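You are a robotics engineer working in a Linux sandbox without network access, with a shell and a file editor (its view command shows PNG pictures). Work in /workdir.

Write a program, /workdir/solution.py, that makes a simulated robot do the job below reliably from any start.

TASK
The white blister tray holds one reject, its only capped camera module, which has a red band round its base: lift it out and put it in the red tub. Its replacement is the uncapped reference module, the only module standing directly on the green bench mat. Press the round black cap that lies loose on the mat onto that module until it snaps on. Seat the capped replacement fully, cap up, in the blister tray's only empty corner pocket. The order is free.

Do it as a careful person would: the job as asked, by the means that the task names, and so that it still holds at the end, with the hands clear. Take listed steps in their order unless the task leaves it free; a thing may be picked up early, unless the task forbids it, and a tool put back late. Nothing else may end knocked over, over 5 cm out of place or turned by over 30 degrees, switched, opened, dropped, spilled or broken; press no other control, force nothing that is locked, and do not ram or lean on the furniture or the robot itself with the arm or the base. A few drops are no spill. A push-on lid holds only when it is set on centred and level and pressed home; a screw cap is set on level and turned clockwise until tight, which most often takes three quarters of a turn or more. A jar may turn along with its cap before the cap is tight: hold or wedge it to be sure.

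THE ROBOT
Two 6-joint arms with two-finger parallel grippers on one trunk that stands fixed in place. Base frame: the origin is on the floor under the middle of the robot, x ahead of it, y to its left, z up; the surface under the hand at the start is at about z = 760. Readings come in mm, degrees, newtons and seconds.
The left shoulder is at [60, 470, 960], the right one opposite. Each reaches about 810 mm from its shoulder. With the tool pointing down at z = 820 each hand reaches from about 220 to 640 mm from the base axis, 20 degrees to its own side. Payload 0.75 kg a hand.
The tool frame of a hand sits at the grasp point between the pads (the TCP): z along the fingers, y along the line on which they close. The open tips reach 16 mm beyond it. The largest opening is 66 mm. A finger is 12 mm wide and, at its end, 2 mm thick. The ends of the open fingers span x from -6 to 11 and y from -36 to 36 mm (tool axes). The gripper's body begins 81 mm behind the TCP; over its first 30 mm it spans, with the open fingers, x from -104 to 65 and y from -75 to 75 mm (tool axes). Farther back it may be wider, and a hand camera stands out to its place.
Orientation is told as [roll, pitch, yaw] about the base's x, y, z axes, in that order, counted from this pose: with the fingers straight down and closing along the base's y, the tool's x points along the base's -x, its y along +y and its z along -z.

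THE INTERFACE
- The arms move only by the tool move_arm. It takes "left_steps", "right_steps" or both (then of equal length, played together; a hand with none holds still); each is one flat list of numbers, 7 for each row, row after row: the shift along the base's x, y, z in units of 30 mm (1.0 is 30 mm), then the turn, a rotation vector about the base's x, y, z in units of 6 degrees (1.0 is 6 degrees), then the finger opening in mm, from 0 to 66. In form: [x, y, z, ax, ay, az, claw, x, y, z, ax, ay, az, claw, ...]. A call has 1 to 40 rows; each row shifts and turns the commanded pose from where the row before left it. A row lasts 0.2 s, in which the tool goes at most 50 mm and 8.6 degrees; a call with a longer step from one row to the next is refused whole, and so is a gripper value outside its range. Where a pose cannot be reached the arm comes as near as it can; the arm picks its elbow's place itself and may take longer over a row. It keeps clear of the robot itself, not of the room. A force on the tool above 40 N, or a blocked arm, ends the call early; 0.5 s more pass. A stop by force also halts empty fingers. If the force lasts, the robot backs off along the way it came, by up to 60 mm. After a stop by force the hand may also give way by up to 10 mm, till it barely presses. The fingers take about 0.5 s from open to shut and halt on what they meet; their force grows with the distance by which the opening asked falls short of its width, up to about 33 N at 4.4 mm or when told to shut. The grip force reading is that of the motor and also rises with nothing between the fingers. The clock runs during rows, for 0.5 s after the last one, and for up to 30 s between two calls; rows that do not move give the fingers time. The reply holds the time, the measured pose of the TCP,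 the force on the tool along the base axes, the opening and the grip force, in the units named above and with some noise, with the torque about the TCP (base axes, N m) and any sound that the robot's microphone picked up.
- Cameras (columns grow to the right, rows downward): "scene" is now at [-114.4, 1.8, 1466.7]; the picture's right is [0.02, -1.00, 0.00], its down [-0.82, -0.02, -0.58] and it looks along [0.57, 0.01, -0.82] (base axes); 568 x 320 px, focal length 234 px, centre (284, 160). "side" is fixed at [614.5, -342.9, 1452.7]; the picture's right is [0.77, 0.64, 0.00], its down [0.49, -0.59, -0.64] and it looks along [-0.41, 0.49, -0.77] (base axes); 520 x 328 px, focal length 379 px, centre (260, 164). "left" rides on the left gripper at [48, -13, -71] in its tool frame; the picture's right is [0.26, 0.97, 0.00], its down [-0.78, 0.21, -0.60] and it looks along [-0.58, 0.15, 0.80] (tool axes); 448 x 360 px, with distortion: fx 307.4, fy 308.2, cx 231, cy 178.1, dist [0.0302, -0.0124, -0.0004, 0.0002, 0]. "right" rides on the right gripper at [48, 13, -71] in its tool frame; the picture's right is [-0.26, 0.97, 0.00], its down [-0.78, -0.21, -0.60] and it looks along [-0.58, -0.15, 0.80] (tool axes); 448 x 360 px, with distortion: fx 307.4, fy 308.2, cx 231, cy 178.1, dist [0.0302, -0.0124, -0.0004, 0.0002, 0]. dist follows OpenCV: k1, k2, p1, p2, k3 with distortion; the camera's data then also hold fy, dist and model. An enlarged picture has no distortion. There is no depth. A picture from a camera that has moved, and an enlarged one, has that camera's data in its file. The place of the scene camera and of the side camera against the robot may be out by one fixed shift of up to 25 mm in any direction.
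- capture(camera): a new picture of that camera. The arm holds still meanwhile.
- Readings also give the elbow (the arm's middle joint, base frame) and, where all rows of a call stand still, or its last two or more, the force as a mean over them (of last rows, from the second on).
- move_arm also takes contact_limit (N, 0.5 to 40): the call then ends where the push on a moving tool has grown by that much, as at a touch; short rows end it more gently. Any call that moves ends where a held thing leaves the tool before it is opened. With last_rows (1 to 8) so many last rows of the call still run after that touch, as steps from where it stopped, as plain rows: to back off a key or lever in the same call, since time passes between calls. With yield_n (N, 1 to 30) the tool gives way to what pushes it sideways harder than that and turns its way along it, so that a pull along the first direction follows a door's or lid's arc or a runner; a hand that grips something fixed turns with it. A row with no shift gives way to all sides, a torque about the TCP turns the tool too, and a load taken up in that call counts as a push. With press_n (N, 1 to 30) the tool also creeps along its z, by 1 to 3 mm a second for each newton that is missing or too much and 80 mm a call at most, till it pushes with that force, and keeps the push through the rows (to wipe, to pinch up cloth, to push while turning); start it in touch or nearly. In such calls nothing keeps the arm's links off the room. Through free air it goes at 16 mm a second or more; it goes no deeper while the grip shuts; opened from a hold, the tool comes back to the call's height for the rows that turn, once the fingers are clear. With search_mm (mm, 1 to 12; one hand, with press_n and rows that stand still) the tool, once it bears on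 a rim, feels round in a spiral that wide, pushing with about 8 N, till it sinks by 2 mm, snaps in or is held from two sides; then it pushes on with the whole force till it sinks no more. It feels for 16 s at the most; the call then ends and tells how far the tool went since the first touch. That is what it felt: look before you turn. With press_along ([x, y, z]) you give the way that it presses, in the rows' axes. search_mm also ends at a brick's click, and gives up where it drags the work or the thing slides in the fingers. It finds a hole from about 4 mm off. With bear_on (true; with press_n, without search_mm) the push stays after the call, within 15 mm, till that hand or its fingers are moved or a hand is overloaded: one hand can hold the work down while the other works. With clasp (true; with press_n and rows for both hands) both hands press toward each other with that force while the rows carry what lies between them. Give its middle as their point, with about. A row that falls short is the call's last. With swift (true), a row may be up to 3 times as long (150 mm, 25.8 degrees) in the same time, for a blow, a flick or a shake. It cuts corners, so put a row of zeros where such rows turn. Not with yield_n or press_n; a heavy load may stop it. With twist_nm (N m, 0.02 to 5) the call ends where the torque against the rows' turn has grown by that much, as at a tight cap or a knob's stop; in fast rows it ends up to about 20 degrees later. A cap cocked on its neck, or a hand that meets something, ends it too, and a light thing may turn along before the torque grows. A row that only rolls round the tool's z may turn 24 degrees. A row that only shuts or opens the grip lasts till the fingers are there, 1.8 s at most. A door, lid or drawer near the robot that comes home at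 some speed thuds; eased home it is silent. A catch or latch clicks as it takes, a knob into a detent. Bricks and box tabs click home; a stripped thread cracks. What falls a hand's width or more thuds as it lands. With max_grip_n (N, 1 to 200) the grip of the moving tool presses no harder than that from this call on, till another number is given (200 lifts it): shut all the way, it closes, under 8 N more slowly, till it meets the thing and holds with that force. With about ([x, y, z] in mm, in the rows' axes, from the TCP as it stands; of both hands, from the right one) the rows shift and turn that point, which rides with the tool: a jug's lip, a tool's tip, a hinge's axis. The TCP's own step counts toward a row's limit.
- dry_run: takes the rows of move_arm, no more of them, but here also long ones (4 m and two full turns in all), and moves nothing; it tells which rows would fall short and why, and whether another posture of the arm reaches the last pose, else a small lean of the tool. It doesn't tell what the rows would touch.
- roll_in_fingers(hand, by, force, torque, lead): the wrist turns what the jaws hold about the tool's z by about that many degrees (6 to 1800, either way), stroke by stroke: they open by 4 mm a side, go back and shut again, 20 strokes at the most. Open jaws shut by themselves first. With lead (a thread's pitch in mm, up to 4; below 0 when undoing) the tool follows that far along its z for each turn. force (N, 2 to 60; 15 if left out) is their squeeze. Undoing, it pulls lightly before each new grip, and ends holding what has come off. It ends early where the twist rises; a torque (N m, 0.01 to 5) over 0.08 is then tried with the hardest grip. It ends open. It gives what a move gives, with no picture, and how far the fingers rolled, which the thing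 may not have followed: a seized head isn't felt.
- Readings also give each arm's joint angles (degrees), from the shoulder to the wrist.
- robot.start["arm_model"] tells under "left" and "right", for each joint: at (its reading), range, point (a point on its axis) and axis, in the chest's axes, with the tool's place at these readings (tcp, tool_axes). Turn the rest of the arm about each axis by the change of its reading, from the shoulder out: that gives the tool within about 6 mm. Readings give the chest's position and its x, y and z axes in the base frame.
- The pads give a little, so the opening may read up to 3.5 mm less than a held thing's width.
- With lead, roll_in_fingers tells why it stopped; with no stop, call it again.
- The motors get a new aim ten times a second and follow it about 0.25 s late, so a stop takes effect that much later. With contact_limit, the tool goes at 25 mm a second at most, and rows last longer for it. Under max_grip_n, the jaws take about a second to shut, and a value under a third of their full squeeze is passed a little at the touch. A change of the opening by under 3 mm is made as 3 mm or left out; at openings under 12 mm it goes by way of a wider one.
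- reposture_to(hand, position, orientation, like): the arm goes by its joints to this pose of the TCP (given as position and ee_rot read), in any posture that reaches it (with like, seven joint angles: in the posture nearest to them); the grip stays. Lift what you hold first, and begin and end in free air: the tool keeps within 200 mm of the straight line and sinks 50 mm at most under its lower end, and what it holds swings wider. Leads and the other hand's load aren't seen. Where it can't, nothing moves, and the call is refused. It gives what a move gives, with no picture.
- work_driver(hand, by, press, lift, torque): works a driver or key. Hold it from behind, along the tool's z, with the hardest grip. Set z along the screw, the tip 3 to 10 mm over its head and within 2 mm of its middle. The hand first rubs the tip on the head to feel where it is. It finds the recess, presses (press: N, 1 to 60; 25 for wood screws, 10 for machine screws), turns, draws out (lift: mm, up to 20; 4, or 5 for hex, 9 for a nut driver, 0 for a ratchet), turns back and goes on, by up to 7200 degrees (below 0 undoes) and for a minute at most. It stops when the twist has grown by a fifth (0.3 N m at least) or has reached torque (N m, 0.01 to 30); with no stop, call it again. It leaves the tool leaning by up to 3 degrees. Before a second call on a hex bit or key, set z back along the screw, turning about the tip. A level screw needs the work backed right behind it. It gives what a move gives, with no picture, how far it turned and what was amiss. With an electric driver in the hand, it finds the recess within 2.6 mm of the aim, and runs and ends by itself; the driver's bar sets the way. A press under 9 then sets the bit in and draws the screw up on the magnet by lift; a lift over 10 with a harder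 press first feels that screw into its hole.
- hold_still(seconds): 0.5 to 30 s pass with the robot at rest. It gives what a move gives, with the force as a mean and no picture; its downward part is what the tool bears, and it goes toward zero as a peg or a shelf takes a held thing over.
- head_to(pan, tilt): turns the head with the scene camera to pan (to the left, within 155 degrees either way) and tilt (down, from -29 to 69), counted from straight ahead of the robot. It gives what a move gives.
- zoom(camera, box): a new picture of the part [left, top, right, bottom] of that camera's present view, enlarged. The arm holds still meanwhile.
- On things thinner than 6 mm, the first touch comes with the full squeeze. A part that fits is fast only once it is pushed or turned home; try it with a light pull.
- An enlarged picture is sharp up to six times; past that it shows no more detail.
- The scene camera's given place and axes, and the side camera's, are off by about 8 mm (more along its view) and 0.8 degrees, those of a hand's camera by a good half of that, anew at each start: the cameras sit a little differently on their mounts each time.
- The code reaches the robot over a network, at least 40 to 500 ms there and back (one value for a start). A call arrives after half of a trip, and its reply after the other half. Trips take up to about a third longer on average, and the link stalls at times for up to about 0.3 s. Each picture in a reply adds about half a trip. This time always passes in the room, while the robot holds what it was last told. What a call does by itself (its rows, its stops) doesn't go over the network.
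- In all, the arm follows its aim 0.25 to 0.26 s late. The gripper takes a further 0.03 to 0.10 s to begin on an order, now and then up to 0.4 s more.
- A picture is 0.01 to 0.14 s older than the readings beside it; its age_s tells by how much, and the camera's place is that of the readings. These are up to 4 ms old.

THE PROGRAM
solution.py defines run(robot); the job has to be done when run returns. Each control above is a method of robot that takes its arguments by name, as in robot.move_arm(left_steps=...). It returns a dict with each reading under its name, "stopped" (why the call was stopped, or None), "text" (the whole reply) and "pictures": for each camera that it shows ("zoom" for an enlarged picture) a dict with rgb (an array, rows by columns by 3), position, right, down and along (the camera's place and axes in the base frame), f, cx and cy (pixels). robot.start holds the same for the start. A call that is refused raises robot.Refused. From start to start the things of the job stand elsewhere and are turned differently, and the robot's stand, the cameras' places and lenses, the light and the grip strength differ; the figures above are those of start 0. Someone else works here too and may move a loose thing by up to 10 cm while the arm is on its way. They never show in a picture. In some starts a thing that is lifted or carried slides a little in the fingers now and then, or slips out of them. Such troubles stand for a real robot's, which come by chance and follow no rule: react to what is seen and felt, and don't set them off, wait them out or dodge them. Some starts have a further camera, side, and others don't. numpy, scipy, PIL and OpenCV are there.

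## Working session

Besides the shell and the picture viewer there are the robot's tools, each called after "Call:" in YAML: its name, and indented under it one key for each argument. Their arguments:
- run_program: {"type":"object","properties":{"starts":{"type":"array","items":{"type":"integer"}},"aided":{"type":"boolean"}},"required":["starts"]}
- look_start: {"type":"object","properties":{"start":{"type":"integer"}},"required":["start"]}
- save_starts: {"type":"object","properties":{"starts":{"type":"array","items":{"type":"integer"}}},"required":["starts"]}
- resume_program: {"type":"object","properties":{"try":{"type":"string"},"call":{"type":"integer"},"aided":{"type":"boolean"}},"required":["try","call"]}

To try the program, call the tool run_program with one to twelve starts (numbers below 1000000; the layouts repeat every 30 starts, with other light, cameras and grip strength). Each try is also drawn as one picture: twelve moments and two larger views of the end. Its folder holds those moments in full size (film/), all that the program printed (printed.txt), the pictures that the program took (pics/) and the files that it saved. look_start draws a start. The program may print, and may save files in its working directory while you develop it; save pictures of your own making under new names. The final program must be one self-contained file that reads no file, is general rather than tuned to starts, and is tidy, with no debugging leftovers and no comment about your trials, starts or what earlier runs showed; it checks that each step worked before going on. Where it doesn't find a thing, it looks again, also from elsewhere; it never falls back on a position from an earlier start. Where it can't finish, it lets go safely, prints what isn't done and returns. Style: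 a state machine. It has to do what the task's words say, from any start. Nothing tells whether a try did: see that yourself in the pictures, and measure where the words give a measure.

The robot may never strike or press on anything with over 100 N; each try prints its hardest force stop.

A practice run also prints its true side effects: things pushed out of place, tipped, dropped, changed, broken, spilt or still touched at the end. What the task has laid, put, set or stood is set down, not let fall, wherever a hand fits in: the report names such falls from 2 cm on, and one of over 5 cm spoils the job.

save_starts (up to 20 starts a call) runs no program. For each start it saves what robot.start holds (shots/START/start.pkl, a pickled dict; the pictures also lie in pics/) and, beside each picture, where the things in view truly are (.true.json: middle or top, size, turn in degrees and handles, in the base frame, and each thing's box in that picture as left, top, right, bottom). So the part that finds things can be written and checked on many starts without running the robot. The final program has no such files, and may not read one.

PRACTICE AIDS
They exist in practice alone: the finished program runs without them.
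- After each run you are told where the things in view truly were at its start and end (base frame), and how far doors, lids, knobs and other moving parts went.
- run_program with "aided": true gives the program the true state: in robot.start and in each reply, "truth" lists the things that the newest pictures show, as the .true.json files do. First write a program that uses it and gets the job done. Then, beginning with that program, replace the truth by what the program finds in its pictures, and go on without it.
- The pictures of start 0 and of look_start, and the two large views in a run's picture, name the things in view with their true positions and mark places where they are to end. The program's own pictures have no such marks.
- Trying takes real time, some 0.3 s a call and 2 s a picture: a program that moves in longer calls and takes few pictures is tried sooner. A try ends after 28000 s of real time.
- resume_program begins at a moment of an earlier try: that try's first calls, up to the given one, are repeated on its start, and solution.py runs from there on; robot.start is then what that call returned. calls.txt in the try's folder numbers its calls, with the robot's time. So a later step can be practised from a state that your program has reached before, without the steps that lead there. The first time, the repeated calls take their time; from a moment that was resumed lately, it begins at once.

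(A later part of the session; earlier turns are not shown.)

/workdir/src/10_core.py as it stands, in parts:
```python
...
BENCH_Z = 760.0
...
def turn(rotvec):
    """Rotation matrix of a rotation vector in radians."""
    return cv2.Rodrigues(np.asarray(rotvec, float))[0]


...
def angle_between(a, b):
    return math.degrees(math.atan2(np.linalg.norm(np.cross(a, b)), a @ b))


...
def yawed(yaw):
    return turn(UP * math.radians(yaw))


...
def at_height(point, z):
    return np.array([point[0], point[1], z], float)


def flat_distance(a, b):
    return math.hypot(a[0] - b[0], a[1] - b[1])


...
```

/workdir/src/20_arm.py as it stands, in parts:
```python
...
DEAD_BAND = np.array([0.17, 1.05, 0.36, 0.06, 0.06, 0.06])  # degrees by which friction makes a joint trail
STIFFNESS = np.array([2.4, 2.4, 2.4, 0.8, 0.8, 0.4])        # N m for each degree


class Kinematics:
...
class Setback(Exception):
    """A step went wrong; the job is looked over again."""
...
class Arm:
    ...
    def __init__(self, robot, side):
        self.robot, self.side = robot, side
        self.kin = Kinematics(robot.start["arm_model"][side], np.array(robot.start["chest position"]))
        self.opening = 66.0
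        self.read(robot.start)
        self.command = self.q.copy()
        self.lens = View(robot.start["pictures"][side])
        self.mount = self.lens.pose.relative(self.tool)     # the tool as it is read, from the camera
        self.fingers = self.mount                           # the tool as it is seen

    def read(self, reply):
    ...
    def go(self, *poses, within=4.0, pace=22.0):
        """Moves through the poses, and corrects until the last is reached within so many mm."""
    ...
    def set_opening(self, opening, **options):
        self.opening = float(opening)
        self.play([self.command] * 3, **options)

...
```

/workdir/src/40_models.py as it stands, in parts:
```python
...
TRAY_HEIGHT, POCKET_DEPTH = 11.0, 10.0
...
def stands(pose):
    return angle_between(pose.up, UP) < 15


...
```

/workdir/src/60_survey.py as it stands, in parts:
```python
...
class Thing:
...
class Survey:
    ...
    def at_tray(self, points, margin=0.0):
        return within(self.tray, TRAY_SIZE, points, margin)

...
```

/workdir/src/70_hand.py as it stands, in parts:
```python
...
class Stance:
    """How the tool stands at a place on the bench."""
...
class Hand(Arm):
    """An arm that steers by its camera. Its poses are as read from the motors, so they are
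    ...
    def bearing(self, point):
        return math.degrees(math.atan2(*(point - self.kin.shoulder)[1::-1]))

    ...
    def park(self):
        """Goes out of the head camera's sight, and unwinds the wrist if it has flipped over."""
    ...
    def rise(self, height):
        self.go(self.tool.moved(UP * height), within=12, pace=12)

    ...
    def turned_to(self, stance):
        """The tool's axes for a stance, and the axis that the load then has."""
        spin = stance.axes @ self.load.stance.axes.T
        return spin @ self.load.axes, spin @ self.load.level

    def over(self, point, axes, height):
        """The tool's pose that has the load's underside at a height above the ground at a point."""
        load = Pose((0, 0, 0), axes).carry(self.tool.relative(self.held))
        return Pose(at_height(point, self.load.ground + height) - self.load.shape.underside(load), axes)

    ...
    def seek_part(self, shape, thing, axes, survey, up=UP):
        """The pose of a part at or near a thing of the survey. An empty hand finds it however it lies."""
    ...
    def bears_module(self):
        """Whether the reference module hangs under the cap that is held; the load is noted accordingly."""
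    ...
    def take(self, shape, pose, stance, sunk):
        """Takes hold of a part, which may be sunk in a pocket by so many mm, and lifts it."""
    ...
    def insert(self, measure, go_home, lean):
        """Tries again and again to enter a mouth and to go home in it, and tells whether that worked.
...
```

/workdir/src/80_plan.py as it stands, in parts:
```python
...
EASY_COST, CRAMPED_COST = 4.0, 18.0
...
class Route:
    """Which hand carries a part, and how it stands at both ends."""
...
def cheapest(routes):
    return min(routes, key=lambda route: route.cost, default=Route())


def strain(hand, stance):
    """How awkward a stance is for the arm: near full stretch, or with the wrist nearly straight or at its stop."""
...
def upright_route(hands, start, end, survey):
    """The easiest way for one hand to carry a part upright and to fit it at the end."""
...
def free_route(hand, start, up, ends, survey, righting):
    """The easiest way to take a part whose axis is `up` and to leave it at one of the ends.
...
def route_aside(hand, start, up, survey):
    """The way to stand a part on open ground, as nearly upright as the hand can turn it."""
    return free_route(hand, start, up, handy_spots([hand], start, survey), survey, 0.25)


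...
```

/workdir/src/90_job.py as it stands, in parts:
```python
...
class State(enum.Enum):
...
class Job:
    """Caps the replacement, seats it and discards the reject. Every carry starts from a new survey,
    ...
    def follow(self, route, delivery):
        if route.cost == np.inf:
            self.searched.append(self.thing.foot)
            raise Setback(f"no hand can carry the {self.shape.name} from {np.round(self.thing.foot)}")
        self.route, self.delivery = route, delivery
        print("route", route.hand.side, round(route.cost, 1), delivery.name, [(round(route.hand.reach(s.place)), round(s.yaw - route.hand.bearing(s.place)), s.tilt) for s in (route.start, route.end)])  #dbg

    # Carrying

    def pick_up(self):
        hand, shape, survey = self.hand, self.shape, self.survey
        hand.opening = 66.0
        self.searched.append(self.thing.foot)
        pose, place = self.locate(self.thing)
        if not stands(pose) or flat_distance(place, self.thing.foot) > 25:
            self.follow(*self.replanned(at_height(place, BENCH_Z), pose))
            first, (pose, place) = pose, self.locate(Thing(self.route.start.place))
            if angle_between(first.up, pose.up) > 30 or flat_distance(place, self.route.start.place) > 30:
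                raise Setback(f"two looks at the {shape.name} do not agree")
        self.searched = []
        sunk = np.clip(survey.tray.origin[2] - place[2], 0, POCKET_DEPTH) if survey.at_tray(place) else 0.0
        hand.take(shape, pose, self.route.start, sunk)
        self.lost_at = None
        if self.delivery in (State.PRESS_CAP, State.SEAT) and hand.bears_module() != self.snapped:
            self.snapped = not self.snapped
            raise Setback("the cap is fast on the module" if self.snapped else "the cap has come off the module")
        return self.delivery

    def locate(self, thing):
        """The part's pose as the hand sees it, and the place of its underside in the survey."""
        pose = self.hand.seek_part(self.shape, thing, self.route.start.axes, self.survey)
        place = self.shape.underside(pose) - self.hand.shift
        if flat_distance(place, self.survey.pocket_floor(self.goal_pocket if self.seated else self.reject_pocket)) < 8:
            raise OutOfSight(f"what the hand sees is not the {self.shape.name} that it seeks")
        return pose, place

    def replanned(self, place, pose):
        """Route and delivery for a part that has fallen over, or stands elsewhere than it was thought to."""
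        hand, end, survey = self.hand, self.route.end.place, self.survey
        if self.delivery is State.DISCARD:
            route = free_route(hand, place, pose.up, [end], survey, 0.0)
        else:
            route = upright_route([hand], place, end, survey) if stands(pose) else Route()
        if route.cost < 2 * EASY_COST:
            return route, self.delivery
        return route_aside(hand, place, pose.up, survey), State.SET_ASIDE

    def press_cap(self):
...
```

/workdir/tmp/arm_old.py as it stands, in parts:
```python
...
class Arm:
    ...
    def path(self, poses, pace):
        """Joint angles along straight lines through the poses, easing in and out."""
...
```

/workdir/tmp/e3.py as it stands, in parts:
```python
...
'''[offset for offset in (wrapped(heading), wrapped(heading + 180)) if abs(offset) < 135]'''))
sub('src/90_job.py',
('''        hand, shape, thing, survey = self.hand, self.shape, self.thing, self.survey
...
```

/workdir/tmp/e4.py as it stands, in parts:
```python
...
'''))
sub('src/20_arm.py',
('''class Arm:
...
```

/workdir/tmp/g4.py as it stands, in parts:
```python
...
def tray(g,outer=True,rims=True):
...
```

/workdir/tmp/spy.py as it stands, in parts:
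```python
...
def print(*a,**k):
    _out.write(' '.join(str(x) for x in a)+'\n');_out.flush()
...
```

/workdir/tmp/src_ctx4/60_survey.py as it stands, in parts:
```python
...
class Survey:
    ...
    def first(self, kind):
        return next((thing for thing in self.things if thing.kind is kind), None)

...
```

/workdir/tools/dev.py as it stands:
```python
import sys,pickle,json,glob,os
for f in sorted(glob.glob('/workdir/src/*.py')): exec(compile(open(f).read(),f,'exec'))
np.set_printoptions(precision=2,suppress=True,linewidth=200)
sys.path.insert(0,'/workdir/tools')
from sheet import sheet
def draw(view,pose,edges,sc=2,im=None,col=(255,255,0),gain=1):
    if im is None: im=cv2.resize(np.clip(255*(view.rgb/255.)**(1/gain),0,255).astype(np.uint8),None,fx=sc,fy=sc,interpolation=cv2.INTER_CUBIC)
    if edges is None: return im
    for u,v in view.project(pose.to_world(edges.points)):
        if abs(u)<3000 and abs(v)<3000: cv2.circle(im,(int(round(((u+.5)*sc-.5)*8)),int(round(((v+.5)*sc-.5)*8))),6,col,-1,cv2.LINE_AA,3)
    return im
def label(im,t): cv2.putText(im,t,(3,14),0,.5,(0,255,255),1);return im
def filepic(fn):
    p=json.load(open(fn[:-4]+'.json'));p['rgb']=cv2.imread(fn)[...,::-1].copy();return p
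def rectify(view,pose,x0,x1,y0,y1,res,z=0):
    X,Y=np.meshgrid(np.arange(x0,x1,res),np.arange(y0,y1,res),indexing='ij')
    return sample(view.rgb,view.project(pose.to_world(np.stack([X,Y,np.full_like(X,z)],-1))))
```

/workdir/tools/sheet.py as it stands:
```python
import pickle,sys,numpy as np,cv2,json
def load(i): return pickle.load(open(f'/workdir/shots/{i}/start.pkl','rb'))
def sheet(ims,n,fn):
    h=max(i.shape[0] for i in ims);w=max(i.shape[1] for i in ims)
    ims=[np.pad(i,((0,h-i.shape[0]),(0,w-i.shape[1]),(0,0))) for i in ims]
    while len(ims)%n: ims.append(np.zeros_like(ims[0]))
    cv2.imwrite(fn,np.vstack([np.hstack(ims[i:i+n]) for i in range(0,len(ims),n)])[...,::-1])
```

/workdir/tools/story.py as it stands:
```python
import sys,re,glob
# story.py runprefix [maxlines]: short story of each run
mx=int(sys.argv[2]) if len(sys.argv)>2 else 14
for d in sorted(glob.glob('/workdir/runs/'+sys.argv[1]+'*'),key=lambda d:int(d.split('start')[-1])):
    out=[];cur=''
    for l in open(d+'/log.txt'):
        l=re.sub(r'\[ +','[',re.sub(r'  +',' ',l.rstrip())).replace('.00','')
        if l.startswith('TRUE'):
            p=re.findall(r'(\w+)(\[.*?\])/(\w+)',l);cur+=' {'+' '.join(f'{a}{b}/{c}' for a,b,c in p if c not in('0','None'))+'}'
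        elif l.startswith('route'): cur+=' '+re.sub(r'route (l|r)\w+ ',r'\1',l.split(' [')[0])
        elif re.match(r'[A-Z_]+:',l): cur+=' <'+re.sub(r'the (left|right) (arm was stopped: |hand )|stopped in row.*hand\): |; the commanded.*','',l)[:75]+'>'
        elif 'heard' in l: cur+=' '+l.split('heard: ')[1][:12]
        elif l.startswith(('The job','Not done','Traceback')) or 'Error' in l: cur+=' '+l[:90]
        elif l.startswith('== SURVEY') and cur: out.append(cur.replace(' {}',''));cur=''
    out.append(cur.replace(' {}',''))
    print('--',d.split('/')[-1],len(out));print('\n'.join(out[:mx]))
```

```bash
cd /workdir; awk '/== SURVEY/{n++} n>=6 && n<=8' runs/031_start74/log.txt | grep -v "adv\|snk\|darkened\|identify\|  tub" | cut -c1-160 | head -100
```

```text
== SURVEY t=244
survey [ 542.19 -225.48  771.00] [373.72 -47.40 759.99] None[ 376 -152]
route right 0.4 SEAT [(448, -15, 20), (492, 0, 20)]
TRUE rou[ 371 -142  773]/90 ref[ 376 -146  773]/90 red[ 432 -203  771]/0 rej[376 -42 777]/0
== PICK_UP t=248
  cand capped module [ 366.22 -129.74  779.57] [ 381.30 -124.95  752.10] [ 0.02 -0.02  1.00] 0.19
  coarse [ 371.27 -117.01  756.05] [ 0.34 -0.32  0.88] 0.21
  tumbled [ 382.53 -133.41  772.12] [-0.84  0.54  0.05] 0.7 0.92
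route right 16.3 SET_ASIDE [(449, -79, 22), (614, 0, 14)]
  cand capped module [ 359.23 -125.36  779.57] [ 351.57 -117.11  775.24] [ 0.02 -0.01  1.00] 0.25
  coarse [ 369.78 -135.60  755.34] [ 0.03  0.25  0.97] 0.3
  tumbled [ 380.42 -141.54  762.72] [-0.84  0.54  0.07] 0.71 0.99
  take [ 11.07  15.15  46.40] [-0.84  0.54  0.08] (16, 0.46)
  take [ 10.79  15.50  30.24] [-0.83  0.55  0.06] (8, 0.55)
  take [  8.15  14.27  15.11] [-0.83  0.55  0.07] (3, 0.61)
  take [ 5.05  7.21  9.11] [-0.83  0.56  0.04] (3, 0.66)
  take [-1.15  3.20  2.01] [-0.83  0.56  0.05] (3, 0.56)
  take [-0.29 -0.15 -0.52] [-0.83  0.56  0.06] (16, 0.52)
== SET_ASIDE t=290
  lower 2.9 [-15.00 -14.60   4.10]
  lower 2.8 [ 8.50  8.00  7.80]
  lower 2.0 [ 4.60  4.30  9.30]
  roll 78 [ 0.74  0.67 -0.00] [ 12.22  14.44  16.03  17.02  17.39  17.01]
== SURVEY t=310
survey [ 542.24 -225.52  771.00] [374.07 -47.36 759.99] None[528 -40]
route right 1.7 SEAT [(636, 0, 20), (492, 0, 20)]
TRUE rou[520 -38 772]/90 ref[525 -34 772]/90 red[ 432 -203  771]/0 rej[376 -42 777]/0
== PICK_UP t=314
  cand capped module [525.22 -14.24 779.57] [526.60 -15.31 759.60] [ 0.03  0.01  1.00] 0.22
  coarse [511.73 -25.76 773.41] [ 0.32  0.36  0.88] 0.32
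  tumbled [532.17  -7.32 778.32] [-0.74 -0.67 -0.02] 0.71 1.0
route right 16.7 SET_ASIDE [(638, -1, 22), (622, 0, 22)]
  cand capped module [525.15 -15.08 779.57] [528.91 -13.60 757.89] [-0.02 -0.01  1.00] 0.19
  coarse [522.37 -14.09 764.87] [ 0.12 -0.27  0.96] 0.25
  tumbled [532.08  -8.02 778.60] [-0.74 -0.67 -0.02] 0.7 1.0
  take [  2.38   3.31  45.37] [-0.74 -0.67 -0.03] (8, 0.62)
  take [-0.34  5.22 31.02] [-0.74 -0.67 -0.03] (3, 0.62)
  take [-0.61  5.24 22.77] [-0.74 -0.67 -0.03] (3, 0.65)
  take [-0.57  4.58  9.98] [-0.74 -0.67 -0.03] (3, 0.63)
  take [ 1.07 -0.07  0.40] [-0.74 -0.67 -0.03] (3, 0.6)
== SET_ASIDE t=354
  lower 4.4 [ -8.70 -11.80   4.20]
  lower -0.1 [ 2.90  5.70  5.10]
  lower 3.6 [ 0.40  2.10  5.60]
  lower 2.2 [ -6.70 -13.20   7.30]
  lower 0.1 [-5.50 -9.40 10.10]
  roll 93 [ 0.49  0.87  0.00] [ 10.51  12.85  14.98  16.45  17.25  17.48  16.94]
== SURVEY t=376
survey [ 541.99 -225.48  771.00] [373.51 -47.38 759.99] None[ 387  100]
route right 3.8 SEAT [(657, -30, 32), (492, 15, 32)]
TRUE rou[ 379   97  772]/90 ref[ 383  103  772]/90 red[ 432 -203  771]/0 rej[376 -42 777]/0
== PICK_UP t=380
  cand capped module [ 372.22  116.26  779.57] [ 385.50  127.83  744.33] [-0.04  0.01  1.00] 0.26
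  coarse [ 390.08  130.56  741.13] [-0.09 -0.02  1.00] 0.3
  tumbled [ 380.45  129.16  774.06] [-0.50 -0.87 -0.01] 0.72 1.0
route right 16.9 SET_ASIDE [(650, -1, 22), (614, 0, 14)]
  cand capped module [ 376.95  124.05  779.57] [ 376.08  129.96  757.92] [ 0.02 -0.04  1.00] 0.22
  coarse [ 379.03  128.68  753.98] [ 0.31  0.12  0.94] 0.29
  tumbled [ 380.37  133.29  779.60] [-0.50 -0.87 -0.03] 0.71 1.0
  take [-2.09  2.73 42.60] [-0.50 -0.87 -0.03] (8, 0.66)
  take [-1.97  3.72 32.49] [-0.50 -0.86 -0.03] (3, 0.66)
  take [  0.73   4.38  22.08] [-0.50 -0.86 -0.03] (3, 0.68)
  take [-1.10  4.20 11.72] [-0.50 -0.87 -0.03] (3, 0.65)
  take [ 1.48  0.60  1.59] [-0.50 -0.86 -0.03] (3, 0.66)
  take [ 1.23  0.34  1.04] [-0.50 -0.86 -0.03] (3, 0.7)
== SET_ASIDE t=423
  lower 0.7 [ 4.30  4.70  4.90]
  lower 3.2 [ 3.80  2.80  4.60]
  lower 2.5 [ 3.20  3.50  4.90]
  lower 5.3 [ 2.30  1.30  5.00]
  lower 1.4 [-15.90 -16.10   7.70]
  lower 0.6 [-15.40 -14.50  10.10]
  roll 84 [ 0.74  0.67 -0.00] [ 12.74  15.03  16.66  17.57  17.91  17.50]
```

```bash
cd /workdir; cat > tmp/r5.py <<'E'
exec(open('/workdir/tools/dev.py').read())
st=pickle.load(open(sorted(glob.glob('shots/*/start.pkl'))[0],'rb'))
class R: start=st
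h=Hand(R,'right')
for r in (380,470,550,620,680):
    p=at_height(h.kin.shoulder,760)+yawed(40)[:,0]*r
    print('reach',r)
    for off in (0,30,60,90,-60,-90): print('  ',off,np.array([strain(h,Stance(p,40+off,t)) for t in range(-42,47,8)]).round(1))
E
python3 tmp/r5.py;  awk '/INJECTED repl/{n++} n>=1' runs/031_start71/log.txt | grep -v "adv\|snk\|darkened\|  tub\|take" | cut -c1-160 | head -24; grep -B8 "INJECTED repl" runs/031_start71/log.txt | head -9 | cut -c1-140
```

```text
reach 380
   0 [0.  0.  0.  0.  0.  0.  0.  0.  0.8 inf inf inf]
   30 [0. 0. 0. 0. 0. 0. 0. 0. 0. 0. 0. 0.]
   60 [0. 0. 0. 0. 0. 0. 0. 0. 0. 0. 0. 0.]
   90 [inf inf inf inf inf inf inf inf inf inf inf inf]
   -60 [0. 0. 0. 0. 0. 0. 0. 0. 0. 0. 0. 0.]
   -90 [0. 0. 0. 0. 0. 0. 0. 0. 0. 0. 0. 0.]
reach 470
   0 [inf inf 1.8 0.  0.  0.  0.  0.  0.  1.7 inf inf]
   30 [inf inf 0.5 0.  0.  0.  0.  0.  0.  0.  0.  0. ]
   60 [0.4 0.  0.  0.  0.  0.  0.  0.  0.  0.  0.  0. ]
   90 [inf inf inf inf inf inf inf inf inf inf inf inf]
   -60 [0.4 0.  0.  0.  0.  0.  0.  0.  0.  0.  0.  0. ]
   -90 [0. 0. 0. 0. 0. 0. 0. 0. 0. 0. 0. 0.]
reach 550
   0 [inf inf inf inf inf 1.2 0.  0.  0.  0.  inf inf]
   30 [inf inf inf inf 8.7 1.  0.  0.  0.  0.  0.  0. ]
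   60 [inf inf inf inf 3.1 0.6 0.  0.  0.  0.  0.  0. ]
   90 [inf inf inf inf inf inf inf inf inf inf inf inf]
   -60 [inf inf inf inf 3.1 0.6 0.  0.  0.  0.  0.  0. ]
   -90 [1.8 1.1 0.7 0.4 0.3 0.3 0.3 0.3 0.5 0.8 1.3 inf]
reach 620
   0 [inf inf inf inf inf inf inf 2.9 0.  0.  0.2 inf]
   30 [inf inf inf inf inf inf inf 5.1 0.4 0.  0.  0. ]
   60 [inf inf inf inf inf inf inf inf 7.7 3.3 1.4 0.5]
   90 [inf inf inf inf inf inf inf inf inf inf inf inf]
   -60 [inf inf inf inf inf inf inf inf 7.7 3.4 1.4 0.5]
   -90 [inf inf inf inf inf inf inf inf inf inf inf inf]
reach 680
   0 [inf inf inf inf inf inf inf inf inf 3.4 0.1 0.7]
   30 [inf inf inf inf inf inf inf inf inf inf 2.2 0.1]
   60 [inf inf inf inf inf inf inf inf inf inf inf inf]
   90 [inf inf inf inf inf inf inf inf inf inf inf inf]
   -60 [inf inf inf inf inf inf inf inf inf inf inf inf]
   -90 [inf inf inf inf inf inf inf inf inf inf inf inf]
SEAT: the left arm was stopped: INJECTED repl SEAT at [381.00 -33.00 792.00]
== RECOVER t=205
   !! 199 heard: pop
  lower 1.3 [ 0.50  1.00  6.40]
  lower 3.1 [ 2.10 -2.00  6.70]
  lower 3.5 [ 2.50 -1.50  6.20]
  lower 3.8 [ 2.10 -1.70  5.90]
  lower 3.2 [ 0.50 -1.80  6.10]
  lower 3.6 [ 1.80 -1.10  6.40]
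  lower 3.4 [ 3.90 -1.80  6.50]
  lower 0.3 [  0.30   1.50  17.80]
== SURVEY t=233
  identify capped module [(array([ 381.00,  147.50]), 0.81)]
survey [ 504.42 -122.09  771.00] [ 372.96   46.59  759.99] capped module[ 372  145] None[379 -37]
  seated? (0, 5) 0.43 [-4.54 -1.13 23.05]
route left 1.6 SEAT [(450, 0, 16), (604, -15, 16)]
TRUE rou[ 379  151  766]/0 ref[380 -35 771]/0 red[ 382 -103  771]/0 rej[ 368   49  777]/0
== PICK_UP t=236
  cand capped module [ 375.66  153.02  772.80] [ 374.71  152.57  754.95] [ 0.04  0.03  1.00] 1.0
  band 0.0 grip [ 4.96 -0.16 15.73] 2 23.7
PICK_UP: the cap has come off the module
== RECOVER t=258
  lower 0.0 [-3.90  5.90 21.70]
  lower 0.2 [-3.50  6.30 31.50]
    adv left [ 4.12  0.35 -8.71] [-1.59 -0.30 -1.49] 600
  seat [-0.13 -0.62 -4.86] [ 0.00 -0.01  0.00] 0.7 T[ 0 -1 15] None 1
    snk left [ 0.03 -0.19 -3.49] [-1.68  0.41 -0.91] 599
  lower 4.4 [ 1.70 -1.70  7.10]
    snk left [ 0.03 -0.19 -3.49] [ 0.63  0.12  2.69] 597
  lower 0.8 [ 5.00 -7.50 10.60]
  seat [-1.29 -0.95 -9.77] [ 0.00 -0.01  0.00] 0.68 T[  0   0  10] None 0
  push 3 [382.30 -33.70 794.90] [ 5.40 -9.10 14.50] False
SEAT: the left arm was stopped: INJECTED repl SEAT at [381.00 -33.00 792.00]
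```

```bash
cd /workdir; for f in $(grep -l "heard: pop" runs/*/log.txt); do echo $f $(grep -c INJECTED $f) $(awk '/^== /{s=$2} /heard: pop/{printf s" "}' $f); done; cat runs/*/log.txt | grep -o "heard: .*" | sort | uniq -c; echo; for f in runs/0[1-3]*/log.txt; do grep -H "left the tool\|no part's width\|not seen in the" $f | grep -v "!!" | sed 's/runs.//;s/.log.txt//'; done | cut -c1-90 | awk -F: '{print $1":"$2}' | tr '\n' ' '; ls runs | wc -l
```

```text
runs/031_start71/log.txt 2 RECOVER
runs/031_start74/log.txt 2 PICK_UP
      2 heard: pop
     64 heard: snap
      1 heard: thud, thud

018_start6:PICK_UP 019_start11:PRESS_CAP 019_start12:PICK_UP 019_start13:PRESS_CAP 019_start16:PRESS_CAP 019_start9:PICK_UP 020_start16:PRESS_CAP 020_start9:PICK_UP 022_start1:<run_path>.Setback 022_start3:<run_path>.Setback 022_start7:<run_path>.Setback 024_start13:PRESS_CAP 024_start16:PRESS_CAP 024_start16:PRESS_CAP 024_start16:PICK_UP 024_start16:PICK_UP 024_start3:PRESS_CAP 025_start13:ENDED the left arm was stopped 025_start13:<run_path>.Setback 027_start1:SET_ASIDE 027_start1:SET_ASIDE 027_start1:SET_ASIDE 027_start4:SET_ASIDE 027_start4:SET_ASIDE 027_start4:SET_ASIDE 028_start5:PICK_UP 028_start7:DISCARD 028_start9:PICK_UP 028_start9:SET_ASIDE 029_start34:PICK_UP 029_start34:RECOVER 029_start38:PICK_UP 030_start30:PICK_UP 030_start43:PICK_UP 031_start71:PRESS_CAP 129
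```

```bash
cd /workdir; python3 - <<'E'
import sys;sys.path.insert(0,'tools');from ed import sub
sub('src/90_job.py',('''        hand, shape, survey = self.hand, self.shape, self.survey
        hand.opening = 66.0
        self.searched.append(self.thing.foot)
        pose, place = self.locate(self.thing)
        if not stands(pose) or flat_distance(place, self.thing.foot) > 25:
            self.follow(*self.replanned(at_height(place, BENCH_Z), pose))
            first, (pose, place) = pose, self.locate(Thing(self.route.start.place))
            if angle_between(first.up, pose.up) > 30 or flat_distance(place, self.route.start.place) > 30:
                raise Setback(f"two looks at the {shape.name} do not agree")
        self.searched = []
        sunk = np.clip(survey.tray.origin[2] - place[2], 0, POCKET_DEPTH) if survey.at_tray(place) else 0.0
        hand.take(shape, pose, self.route.start, sunk)
        self.lost_at = None
        if self.delivery in (State.PRESS_CAP, State.SEAT) and hand.bears_module() != self.snapped:
''','''        self.searched.append(self.thing.foot)
        pose, place = self.locate(self.thing)
        if not stands(pose) or flat_distance(place, self.thing.foot) > 25:
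            pose, place = self.approach_anew(pose, at_height(place, BENCH_Z))
        self.searched = []
        sunk = np.clip(self.survey.tray.origin[2] - place[2], 0, POCKET_DEPTH) if self.survey.at_tray(place) else 0.0
        self.hand.take(self.shape, pose, self.route.start, sunk)
        self.lost_at = None
        if self.delivery in (State.PRESS_CAP, State.SEAT) and self.hand.bears_module() != self.snapped:
'''),('''        pose = self.hand.seek_part(''','''        self.hand.opening = FULL_OPENING
        pose = self.hand.seek_part('''),('''    def replanned(self, place, pose):
        """Route and delivery for a part that has fallen over, or stands elsewhere than it was thought to."""
        hand, end, survey = self.hand, self.route.end.place, self.survey
        if self.delivery is State.DISCARD:
            route = free_route(hand, place, pose.up, [end], survey, 0.0)
        else:
            route = upright_route([hand], place, end, survey) if stands(pose) else Route()
        if route.cost < 2 * EASY_COST:
            return route, self.delivery
        return route_aside(hand, place, pose.up, survey), State.SET_ASIDE
''','''    def approach_anew(self, pose, place):
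        """Plans afresh for a part that has fallen over or stands elsewhere, and locates it again from there."""
        hand, end, survey = self.hand, self.route.end.place, self.survey
        if self.delivery is State.DISCARD:
            route = free_route(hand, place, pose.up, [end], survey, 0.0)
        else:
            route = upright_route([hand], place, end, survey) if stands(pose) else Route()
        if route.cost < 2 * EASY_COST:
            self.follow(route, self.delivery)
        else:
            self.follow(cheapest(route_aside(either, place, pose.up, survey) for either in self.hands), State.SET_ASIDE)
        if self.hand is not hand:
            hand.park()
        second_pose, second_place = self.locate(Thing(place))
        if angle_between(pose.up, second_pose.up) > 30 or flat_distance(place, second_place) > 40:
            raise Setback(f"two looks at the {self.shape.name} do not agree")
        return second_pose, second_place
'''))
sub('src/20_arm.py',('''        self.opening = 66.0
''','''        self.opening = FULL_OPENING
'''),('''# N m for each degree
''','''# N m for each degree
FULL_OPENING = 66.0
'''))
E
cat > tmp/expR.py <<'E'
import os
_rng=np.random.default_rng(int.from_bytes(os.urandom(4),'little'))
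_seat=Job.seat
_n=[0]
def _seat2(self):
    if _n[0]: return _seat(self)
    _n[0]+=1
    h=self.hand;axes,_=h.turned_to(self.route.end)
    f=_rng.uniform(0.2,1.1);p=self.route.start.place*(1-f)+self.route.end.place*f+h.shift
    print('drop at',p)
    try:
        h.go(h.over(p,axes,46),within=10)
        h.go(h.over(p,turn(yawed(h.bearing(p))[:,0]*_rng.choice([-1,1])*0.65+yawed(h.bearing(p))[:,1]*_rng.uniform(-.3,0))@axes,46),within=10)
    except OutOfReach: pass
    h.set_opening(45);h.rise(15);h.set_opening(0)
    raise Setback('INJECTED')
Job.seat=_seat2
E
python3 tools/build.py tmp/expR.py tmp/spy.py
```

```text
(no output)
```

Call:
run_program:
  starts: [104,92,96,99,101,107]
  aided: true

```text
start 104: the program ran to its end; ended at 245 s after 160 calls; force stops 0; side effects: none; picture: runs/032_start104/film.png
truly, at the start (base frame, mm): red-banded reject module middle [432.0, -203.0, 771.0], turned -90.0 degrees; reject tub middle [340.0, 25.0, 777.0], turned 96.0 degrees; reference module middle [399.0, 130.0, 770.0], turned 165.0 degrees; fourth end pocket top [432.0, -136.0, 761.0], turned 90.0 degrees; round cap middle [432.0, -203.0, 778.0], turned -90.0 degrees; camera module middle [500.0, -170.0, 771.0], turned 90.0 degrees; camera module middle [499.0, -136.0, 771.0], turned 91.0 degrees; camera module middle [500.0, -204.0, 771.0], turned 88.0 degrees; camera module middle [432.0, -270.0, 771.0], turned 90.0 degrees; camera module middle [499.0, -237.0, 771.0], turned 98.0 degrees; camera module middle [466.0, -271.0, 771.0], turned 88.0 degrees; camera module middle [534.0, -169.0, 771.0], turned 90.0 degrees; camera module middle [533.0, -136.0, 771.0], turned 89.0 degrees; camera module middle [533.0, -204.0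, 771.0], turned 95.0 degrees; camera module middle [431.0, -305.0, 771.0], turned 89.0 degrees; camera module middle [500.0, -271.0, 771.0], turned 93.0 degrees
truly, at the end (base frame, mm): red-banded reject module middle [341.0, 25.0, 774.0], turned -52.0 degrees; reject tub middle [340.0, 25.0, 777.0], turned 96.0 degrees; reference module middle [433.0, -136.0, 771.0], turned 133.0 degrees; fourth end pocket top [432.0, -136.0, 761.0], turned 90.0 degrees; camera module middle [431.0, -304.0, 771.0], turned 89.0 degrees; camera module middle [432.0, -270.0, 771.0], turned 90.0 degrees; camera module middle [466.0, -304.0, 771.0], turned 85.0 degrees; camera module middle [466.0, -271.0, 771.0], turned 88.0 degrees; camera module middle [500.0, -305.0, 771.0], turned 97.0 degrees; camera module middle [500.0, -271.0, 771.0], turned 93.0 degrees; camera module middle [499.0, -237.0, 771.0], turned 98.0 degrees; camera module middle [533.0, -304.0, 771.0], turned 86.0 degrees; round cap middle [433.0, -136.0, 778.0], turned -110.0 degrees; camera module middle [534.0, -271.0, 771.0], turned 90.0 degrees; camera module middle [500.0, -204.0, 771.0], turned 88.0 degrees; camera module middle [533.0, -237.0, 771.0], turned 98.0 degrees

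start 92: the program ran to its end; ended at 1760 s after 697 calls; force stops 0; side effects: none; picture: runs/032_start92/film.png
truly, at the start (base frame, mm): red-banded reject module middle [482.0, -203.0, 771.0], turned -90.0 degrees; reject tub middle [369.0, -6.0, 777.0], turned 95.0 degrees; reference module middle [496.0, 7.0, 770.0], turned 145.0 degrees; fourth end pocket top [482.0, -136.0, 761.0], turned 90.0 degrees; round cap middle [482.0, -203.0, 778.0], turned -90.0 degrees; camera module middle [482.0, -270.0, 771.0], turned 90.0 degrees; camera module middle [481.0, -305.0, 771.0], turned 89.0 degrees; camera module middle [516.0, -271.0, 771.0], turned 88.0 degrees; camera module middle [516.0, -304.0, 771.0], turned 85.0 degrees; camera module middle [550.0, -204.0, 771.0], turned 88.0 degrees; camera module middle [549.0, -237.0, 771.0], turned 98.0 degrees; camera module middle [550.0, -170.0, 771.0], turned 90.0 degrees; camera module middle [550.0, -271.0, 771.0], turned 93.0 degrees; camera module middle [549.0, -136.0, 771.0], turned 91.0 degrees; camera module middle [550.0, -305.0, 771.0], turned 97.0 degrees; camera module middle [583.0, -204.0, 771.0], turned 95.0 degrees
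truly, at the end (base frame, mm): red-banded reject module middle [482.0, -203.0, 771.0], turned -90.0 degrees; reject tub middle [369.0, -6.0, 777.0], turned 95.0 degrees; reference module middle [471.0, 231.0, 771.0], turned -83.0 degrees; fourth end pocket top [482.0, -136.0, 761.0], turned 90.0 degrees; camera module middle [481.0, -305.0, 771.0], turned 89.0 degrees; camera module middle [482.0, -270.0, 771.0], turned 90.0 degrees; camera module middle [516.0, -304.0, 771.0], turned 85.0 degrees; round cap middle [482.0, -203.0, 778.0], turned -90.0 degrees; camera module middle [516.0, -271.0, 771.0], turned 88.0 degrees; camera module middle [550.0, -305.0, 771.0], turned 97.0 degrees; camera module middle [550.0, -271.0, 771.0], turned 93.0 degrees; camera module middle [549.0, -237.0, 771.0], turned 98.0 degrees; camera module middle [583.0, -304.0, 771.0], turned 86.0 degrees; camera module middle [550.0, -204.0, 771.0], turned 88.0 degrees; camera module middle [584.0, -271.0, 771.0], turned 90.0 degrees; camera module middle [583.0, -237.0, 771.0], turned 98.0 degrees

start 96: the program ran to its end; ended at 228 s after 171 calls; force stops 0; side effects: none; picture: runs/032_start96/film.png
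truly, at the start (base frame, mm): red-banded reject module middle [432.0, -153.0, 771.0], turned -90.0 degrees; reject tub middle [362.0, 100.0, 777.0], turned -96.0 degrees; reference module middle [481.0, 178.0, 770.0], turned 30.0 degrees; fourth end pocket top [432.0, -86.0, 761.0], turned 90.0 degrees; round cap middle [432.0, -153.0, 778.0], turned -90.0 degrees; camera module middle [432.0, -220.0, 771.0], turned 90.0 degrees; camera module middle [500.0, -120.0, 771.0], turned 90.0 degrees; camera module middle [499.0, -86.0, 771.0], turned 91.0 degrees; camera module middle [500.0, -154.0, 771.0], turned 88.0 degrees; camera module middle [466.0, -221.0, 771.0], turned 88.0 degrees; camera module middle [431.0, -255.0, 771.0], turned 89.0 degrees; camera module middle [499.0, -187.0, 771.0], turned 98.0 degrees; camera module middle [466.0, -254.0, 771.0], turned 85.0 degrees; camera module middle [534.0, -119.0, 771.0], turned 90.0 degrees; camera module middle [533.0, -86.0, 771.0], turned 89.0 degrees; camera module middle [500.0, -221.0, 771.0], turned 93.0 degrees
truly, at the end (base frame, mm): reject tub middle [362.0, 100.0, 777.0], turned -96.0 degrees; reference module middle [432.0, -86.0, 771.0], turned 1.0 degrees; fourth end pocket top [432.0, -86.0, 761.0], turned 90.0 degrees; camera module middle [431.0, -255.0, 771.0], turned 89.0 degrees; camera module middle [432.0, -220.0, 771.0], turned 90.0 degrees; camera module middle [466.0, -254.0, 771.0], turned 85.0 degrees; camera module middle [466.0, -221.0, 771.0], turned 88.0 degrees; camera module middle [500.0, -255.0, 771.0], turned 97.0 degrees; round cap middle [362.0, 92.0, 781.0], turned -55.0 degrees; camera module middle [500.0, -221.0, 771.0], turned 93.0 degrees; camera module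 middle [533.0, -254.0, 771.0], turned 86.0 degrees; camera module middle [499.0, -187.0, 771.0], turned 98.0 degrees; camera module middle [534.0, -221.0, 771.0], turned 90.0 degrees; camera module middle [500.0, -154.0, 771.0], turned 88.0 degrees; round cap middle [432.0, -86.0, 778.0], turned -131.0 degrees; camera module middle [533.0, -187.0, 771.0], turned 98.0 degrees

start 99: the program ran to its end; ended at 310 s after 227 calls; force stops 0; side effects: none; picture: runs/032_start99/film.png
truly, at the start (base frame, mm): red-banded reject module middle [382.0, -203.0, 771.0], turned -90.0 degrees; reject tub middle [316.0, 27.0, 777.0], turned -125.0 degrees; reference module middle [319.0, -100.0, 770.0], turned -128.0 degrees; fourth end pocket top [382.0, -136.0, 761.0], turned 90.0 degrees; round cap middle [420.0, 80.0, 766.0], turned -90.0 degrees; camera module middle [416.0, -304.0, 771.0], turned 85.0 degrees; camera module middle [450.0, -305.0, 771.0], turned 97.0 degrees; camera module middle [381.0, -304.0, 771.0], turned 89.0 degrees; camera module middle [416.0, -271.0, 771.0], turned 88.0 degrees; camera module middle [483.0, -304.0, 771.0], turned 86.0 degrees; camera module middle [450.0, -271.0, 771.0], turned 93.0 degrees; camera module middle [382.0, -270.0, 771.0], turned 90.0 degrees; camera module middle [484.0, -271.0, 771.0], turned 90.0 degrees; camera module middle [517.0, -304.0, 771.0], turned 91.0 degrees; camera module middle [449.0, -237.0, 771.0], turned 98.0 degrees; camera module middle [517.0, -271.0, 771.0], turned 95.0 degrees
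truly, at the end (base frame, mm): red-banded reject module middle [314.0, 28.0, 774.0], turned -74.0 degrees; reject tub middle [316.0, 27.0, 777.0], turned -125.0 degrees; reference module middle [385.0, -132.0, 771.0], turned -114.0 degrees; fourth end pocket top [384.0, -133.0, 761.0], turned 89.0 degrees; camera module middle [382.0, -302.0, 771.0], turned 88.0 degrees; camera module middle [382.0, -268.0, 771.0], turned 89.0 degrees; camera module middle [416.0, -302.0, 771.0], turned 85.0 degrees; camera module middle [417.0, -268.0, 771.0], turned 87.0 degrees; camera module middle [450.0, -303.0, 771.0], turned 96.0 degrees; camera module middle [450.0, -269.0, 771.0], turned 93.0 degrees; camera module middle [450.0, -235.0, 771.0], turned 98.0 degrees; camera module middle [484.0, -303.0, 771.0], turned 85.0 degrees; camera module middle [484.0, -269.0, 771.0], turned 89.0 degrees; camera module middle [451.0, -202.0, 771.0], turned 88.0 degrees; round cap middle [385.0, -132.0, 778.0], turned -91.0 degrees; camera module middle [484.0, -235.0, 771.0], turned 97.0 degrees

start 101: the program ran to its end; ended at 276 s after 215 calls; force stops 0; side effects: none; picture: runs/032_start101/film.png
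truly, at the start (base frame, mm): red-banded reject module middle [382.0, -103.0, 771.0], turned -90.0 degrees; reject tub middle [368.0, 49.0, 777.0], turned 84.0 degrees; reference module middle [297.0, 163.0, 770.0], turned 65.0 degrees; fourth end pocket top [382.0, -36.0, 761.0], turned 90.0 degrees; round cap middle [382.0, -103.0, 778.0], turned -90.0 degrees; camera module middle [382.0, -170.0, 771.0], turned 90.0 degrees; camera module middle [416.0, -171.0, 771.0], turned 88.0 degrees; camera module middle [381.0, -205.0, 771.0], turned 89.0 degrees; camera module middle [450.0, -104.0, 771.0], turned 88.0 degrees; camera module middle [449.0, -137.0, 771.0], turned 98.0 degrees; camera module middle [450.0, -70.0, 771.0], turned 90.0 degrees; camera module middle [416.0, -204.0, 771.0], turned 85.0 degrees; camera module middle [450.0, -171.0, 771.0], turned 93.0 degrees; camera module middle [449.0, -36.0, 771.0], turned 91.0 degrees; camera module middle [483.0, -104.0, 771.0], turned 95.0 degrees; camera module middle [483.0, -137.0, 771.0], turned 98.0 degrees
truly, at the end (base frame, mm): red-banded reject module middle [370.0, 47.0, 774.0], turned -81.0 degrees; reject tub middle [368.0, 50.0, 777.0], turned 84.0 degrees; reference module middle [385.0, -32.0, 771.0], turned 4.0 degrees; fourth end pocket top [383.0, -33.0, 761.0], turned 90.0 degrees; camera module middle [382.0, -202.0, 771.0], turned 88.0 degrees; camera module middle [416.0, -202.0, 771.0], turned 85.0 degrees; camera module middle [382.0, -168.0, 771.0], turned 89.0 degrees; camera module middle [450.0, -203.0, 771.0], turned 96.0 degrees; camera module middle [416.0, -169.0, 771.0], turned 87.0 degrees; camera module middle [450.0, -169.0, 771.0], turned 93.0 degrees; camera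 module middle [484.0, -203.0, 771.0], turned 85.0 degrees; camera module middle [484.0, -169.0, 771.0], turned 89.0 degrees; camera module middle [450.0, -135.0, 771.0], turned 98.0 degrees; camera module middle [517.0, -203.0, 771.0], turned 90.0 degrees; camera module middle [484.0, -135.0, 771.0], turned 97.0 degrees; camera module middle [517.0, -169.0, 771.0], turned 95.0 degrees

start 107: the program ran to its end; ended at 768 s after 514 calls; force stops 0; side effects: none; picture: runs/032_start107/film.png
truly, at the start (base frame, mm): red-banded reject module middle [382.0, -203.0, 771.0], turned -90.0 degrees; reject tub middle [289.0, -5.0, 777.0], turned -111.0 degrees; reference module middle [432.0, -56.0, 770.0], turned 175.0 degrees; fourth end pocket top [382.0, -136.0, 761.0], turned 90.0 degrees; round cap middle [382.0, -203.0, 778.0], turned -90.0 degrees; round cap middle [420.0, 80.0, 766.0], turned -90.0 degrees; camera module middle [382.0, -270.0, 771.0], turned 90.0 degrees; camera module middle [450.0, -204.0, 771.0], turned 88.0 degrees; camera module middle [416.0, -271.0, 771.0], turned 88.0 degrees; camera module middle [449.0, -237.0, 771.0], turned 98.0 degrees; camera module middle [450.0, -170.0, 771.0], turned 90.0 degrees; camera module middle [381.0, -304.0, 771.0], turned 89.0 degrees; camera module middle [449.0, -136.0, 771.0], turned 91.0 degrees; camera module middle [450.0, -271.0, 771.0], turned 93.0 degrees; camera module middle [416.0, -304.0, 771.0], turned 85.0 degrees; camera module middle [483.0, -204.0, 771.0], turned 95.0 degrees
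truly, at the end (base frame, mm): red-banded reject module middle [292.0, 1.0, 774.0], turned -76.0 degrees; reject tub middle [289.0, -5.0, 777.0], turned -111.0 degrees; reference module middle [384.0, -133.0, 771.0], turned 85.0 degrees; fourth end pocket top [383.0, -133.0, 761.0], turned 90.0 degrees; camera module middle [381.0, -302.0, 771.0], turned 88.0 degrees; camera module middle [382.0, -268.0, 771.0], turned 90.0 degrees; camera module middle [416.0, -302.0, 771.0], turned 85.0 degrees; camera module middle [416.0, -269.0, 771.0], turned 87.0 degrees; camera module middle [450.0, -303.0, 771.0], turned 96.0 degrees; camera module middle [450.0, -269.0, 771.0], turned 93.0 degrees; camera module middle [483.0, -303.0, 771.0], turned 85.0 degrees; camera module middle [450.0, -235.0, 771.0], turned 98.0 degrees; camera module middle [484.0, -269.0, 771.0], turned 89.0 degrees; camera module middle [450.0, -202.0, 771.0], turned 88.0 degrees; round cap middle [384.0, -133.0, 778.0], turned -178.0 degrees; camera module middle [483.0, -235.0, 771.0], turned 97.0 degrees
```

```bash
cd /workdir; python3 tools/story.py 032 14 | cut -c1-220; grep -l Traceback runs/032*/log.txt
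```

```text
-- 032_start92 29
 l1.3 PRESS_CAP snap
 r1.9 SEAT <SEAT: INJECTED>
 r0.9 SEAT {rou[465 -23 772]/90 ref[467 -30 772]/90} r15.7 SET_ASIDE
 r0.3 SEAT {rou[512 -72 772]/90 ref[507 -77 772]/90} r10.8 SET_ASIDE <PICK_UP: the held thing left the tool>
 r2.2 SEAT {rou[531 -85 772]/90 ref[526 -89 772]/90} r12.9 SET_ASIDE pop
 r0.2 SEAT {rou[500 -36 772]/90 ref[498 -44 772]/90} r20.0 SET_ASIDE <PICK_UP: the held thing left the tool>
 r0.2 SEAT {rou[507 -25 772]/101 ref[500 -36 772]/90} r12.7 SET_ASIDE
 r0.3 SEAT {rou[571 -59 766]/180} l12.9 SET_ASIDE <PICK_UP: does not see the capped module>
 r0.7 SEAT {rou[571 -59 766]/180} <PICK_UP: does not see the capped module>
 r0.8 SEAT {rou[571 -59 766]/180} l14.1 SET_ASIDE <PICK_UP: does not see the capped module>
 {rou[571 -59 766]/180} <SURVEY: the capped module is not in sight>
 r0.3 SEAT {rou[571 -59 766]/180} r13.7 SET_ASIDE
 r0.1 SEAT {rou[571 -59 766]/180} <PICK_UP: does not see the capped module>
 r1.0 SEAT {rou[571 -59 766]/180} l16.1 SET_ASIDE
-- 032_start96 5
 l1.3 PRESS_CAP snap
 l0.0 SET_ASIDE
 r0.0 SEAT <SEAT: INJECTED>
 r2.7 DISCARD
 The job is done.
-- 032_start99 6
 l0.3 PRESS_CAP snap
 r0.0 SEAT <SEAT: INJECTED>
 r3.3 SEAT {rou[355 -108 773]/90 ref[349 -104 773]/90} r5.1 SET_ASIDE
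 r0.0 SEAT
 r0.7 DISCARD
 The job is done.
-- 032_start101 6
 l0.1 PRESS_CAP snap
 l1.3 SEAT <SEAT: INJECTED>
 r1.0 SEAT {rou[383 -18 786]/73 ref[383 -11 784]/73} r2.0 SET_ASIDE
 r0.0 SEAT
 r0.9 DISCARD
 The job is done.
-- 032_start104 5
 l0.0 PRESS_CAP snap
 l0.6 SET_ASIDE
 r0.8 SEAT <SEAT: INJECTED>
 r0.8 DISCARD
 The job is done.
-- 032_start107 14
 l0.0 SET_ASIDE
 r0.2 PRESS_CAP snap
 r0.1 SEAT <SEAT: INJECTED>
 r0.2 SEAT {rou[370 -67 772]/90 ref[376 -70 772]/90} l10.0 SET_ASIDE
 l0.0 SET_ASIDE
 r0.1 SEAT <SEAT: the held thing left the tool>
 r0.5 SEAT {rou[372 -86 773]/90 ref[378 -82 773]/90} r13.5 SET_ASIDE
 r0.0 SEAT {rou[462 -43 772]/90 ref[466 -38 772]/90} r12.4 SET_ASIDE
 r1.4 SEAT {rou[448 31 772]/90 ref[453 36 772]/90} r4.6 SET_ASIDE pop
 r0.1 SEAT <PICK_UP: the cap has come off the module>
 r0.1 PRESS_CAP snap
 r0.1 SEAT
 r0.7 DISCARD
 The job is done.
```

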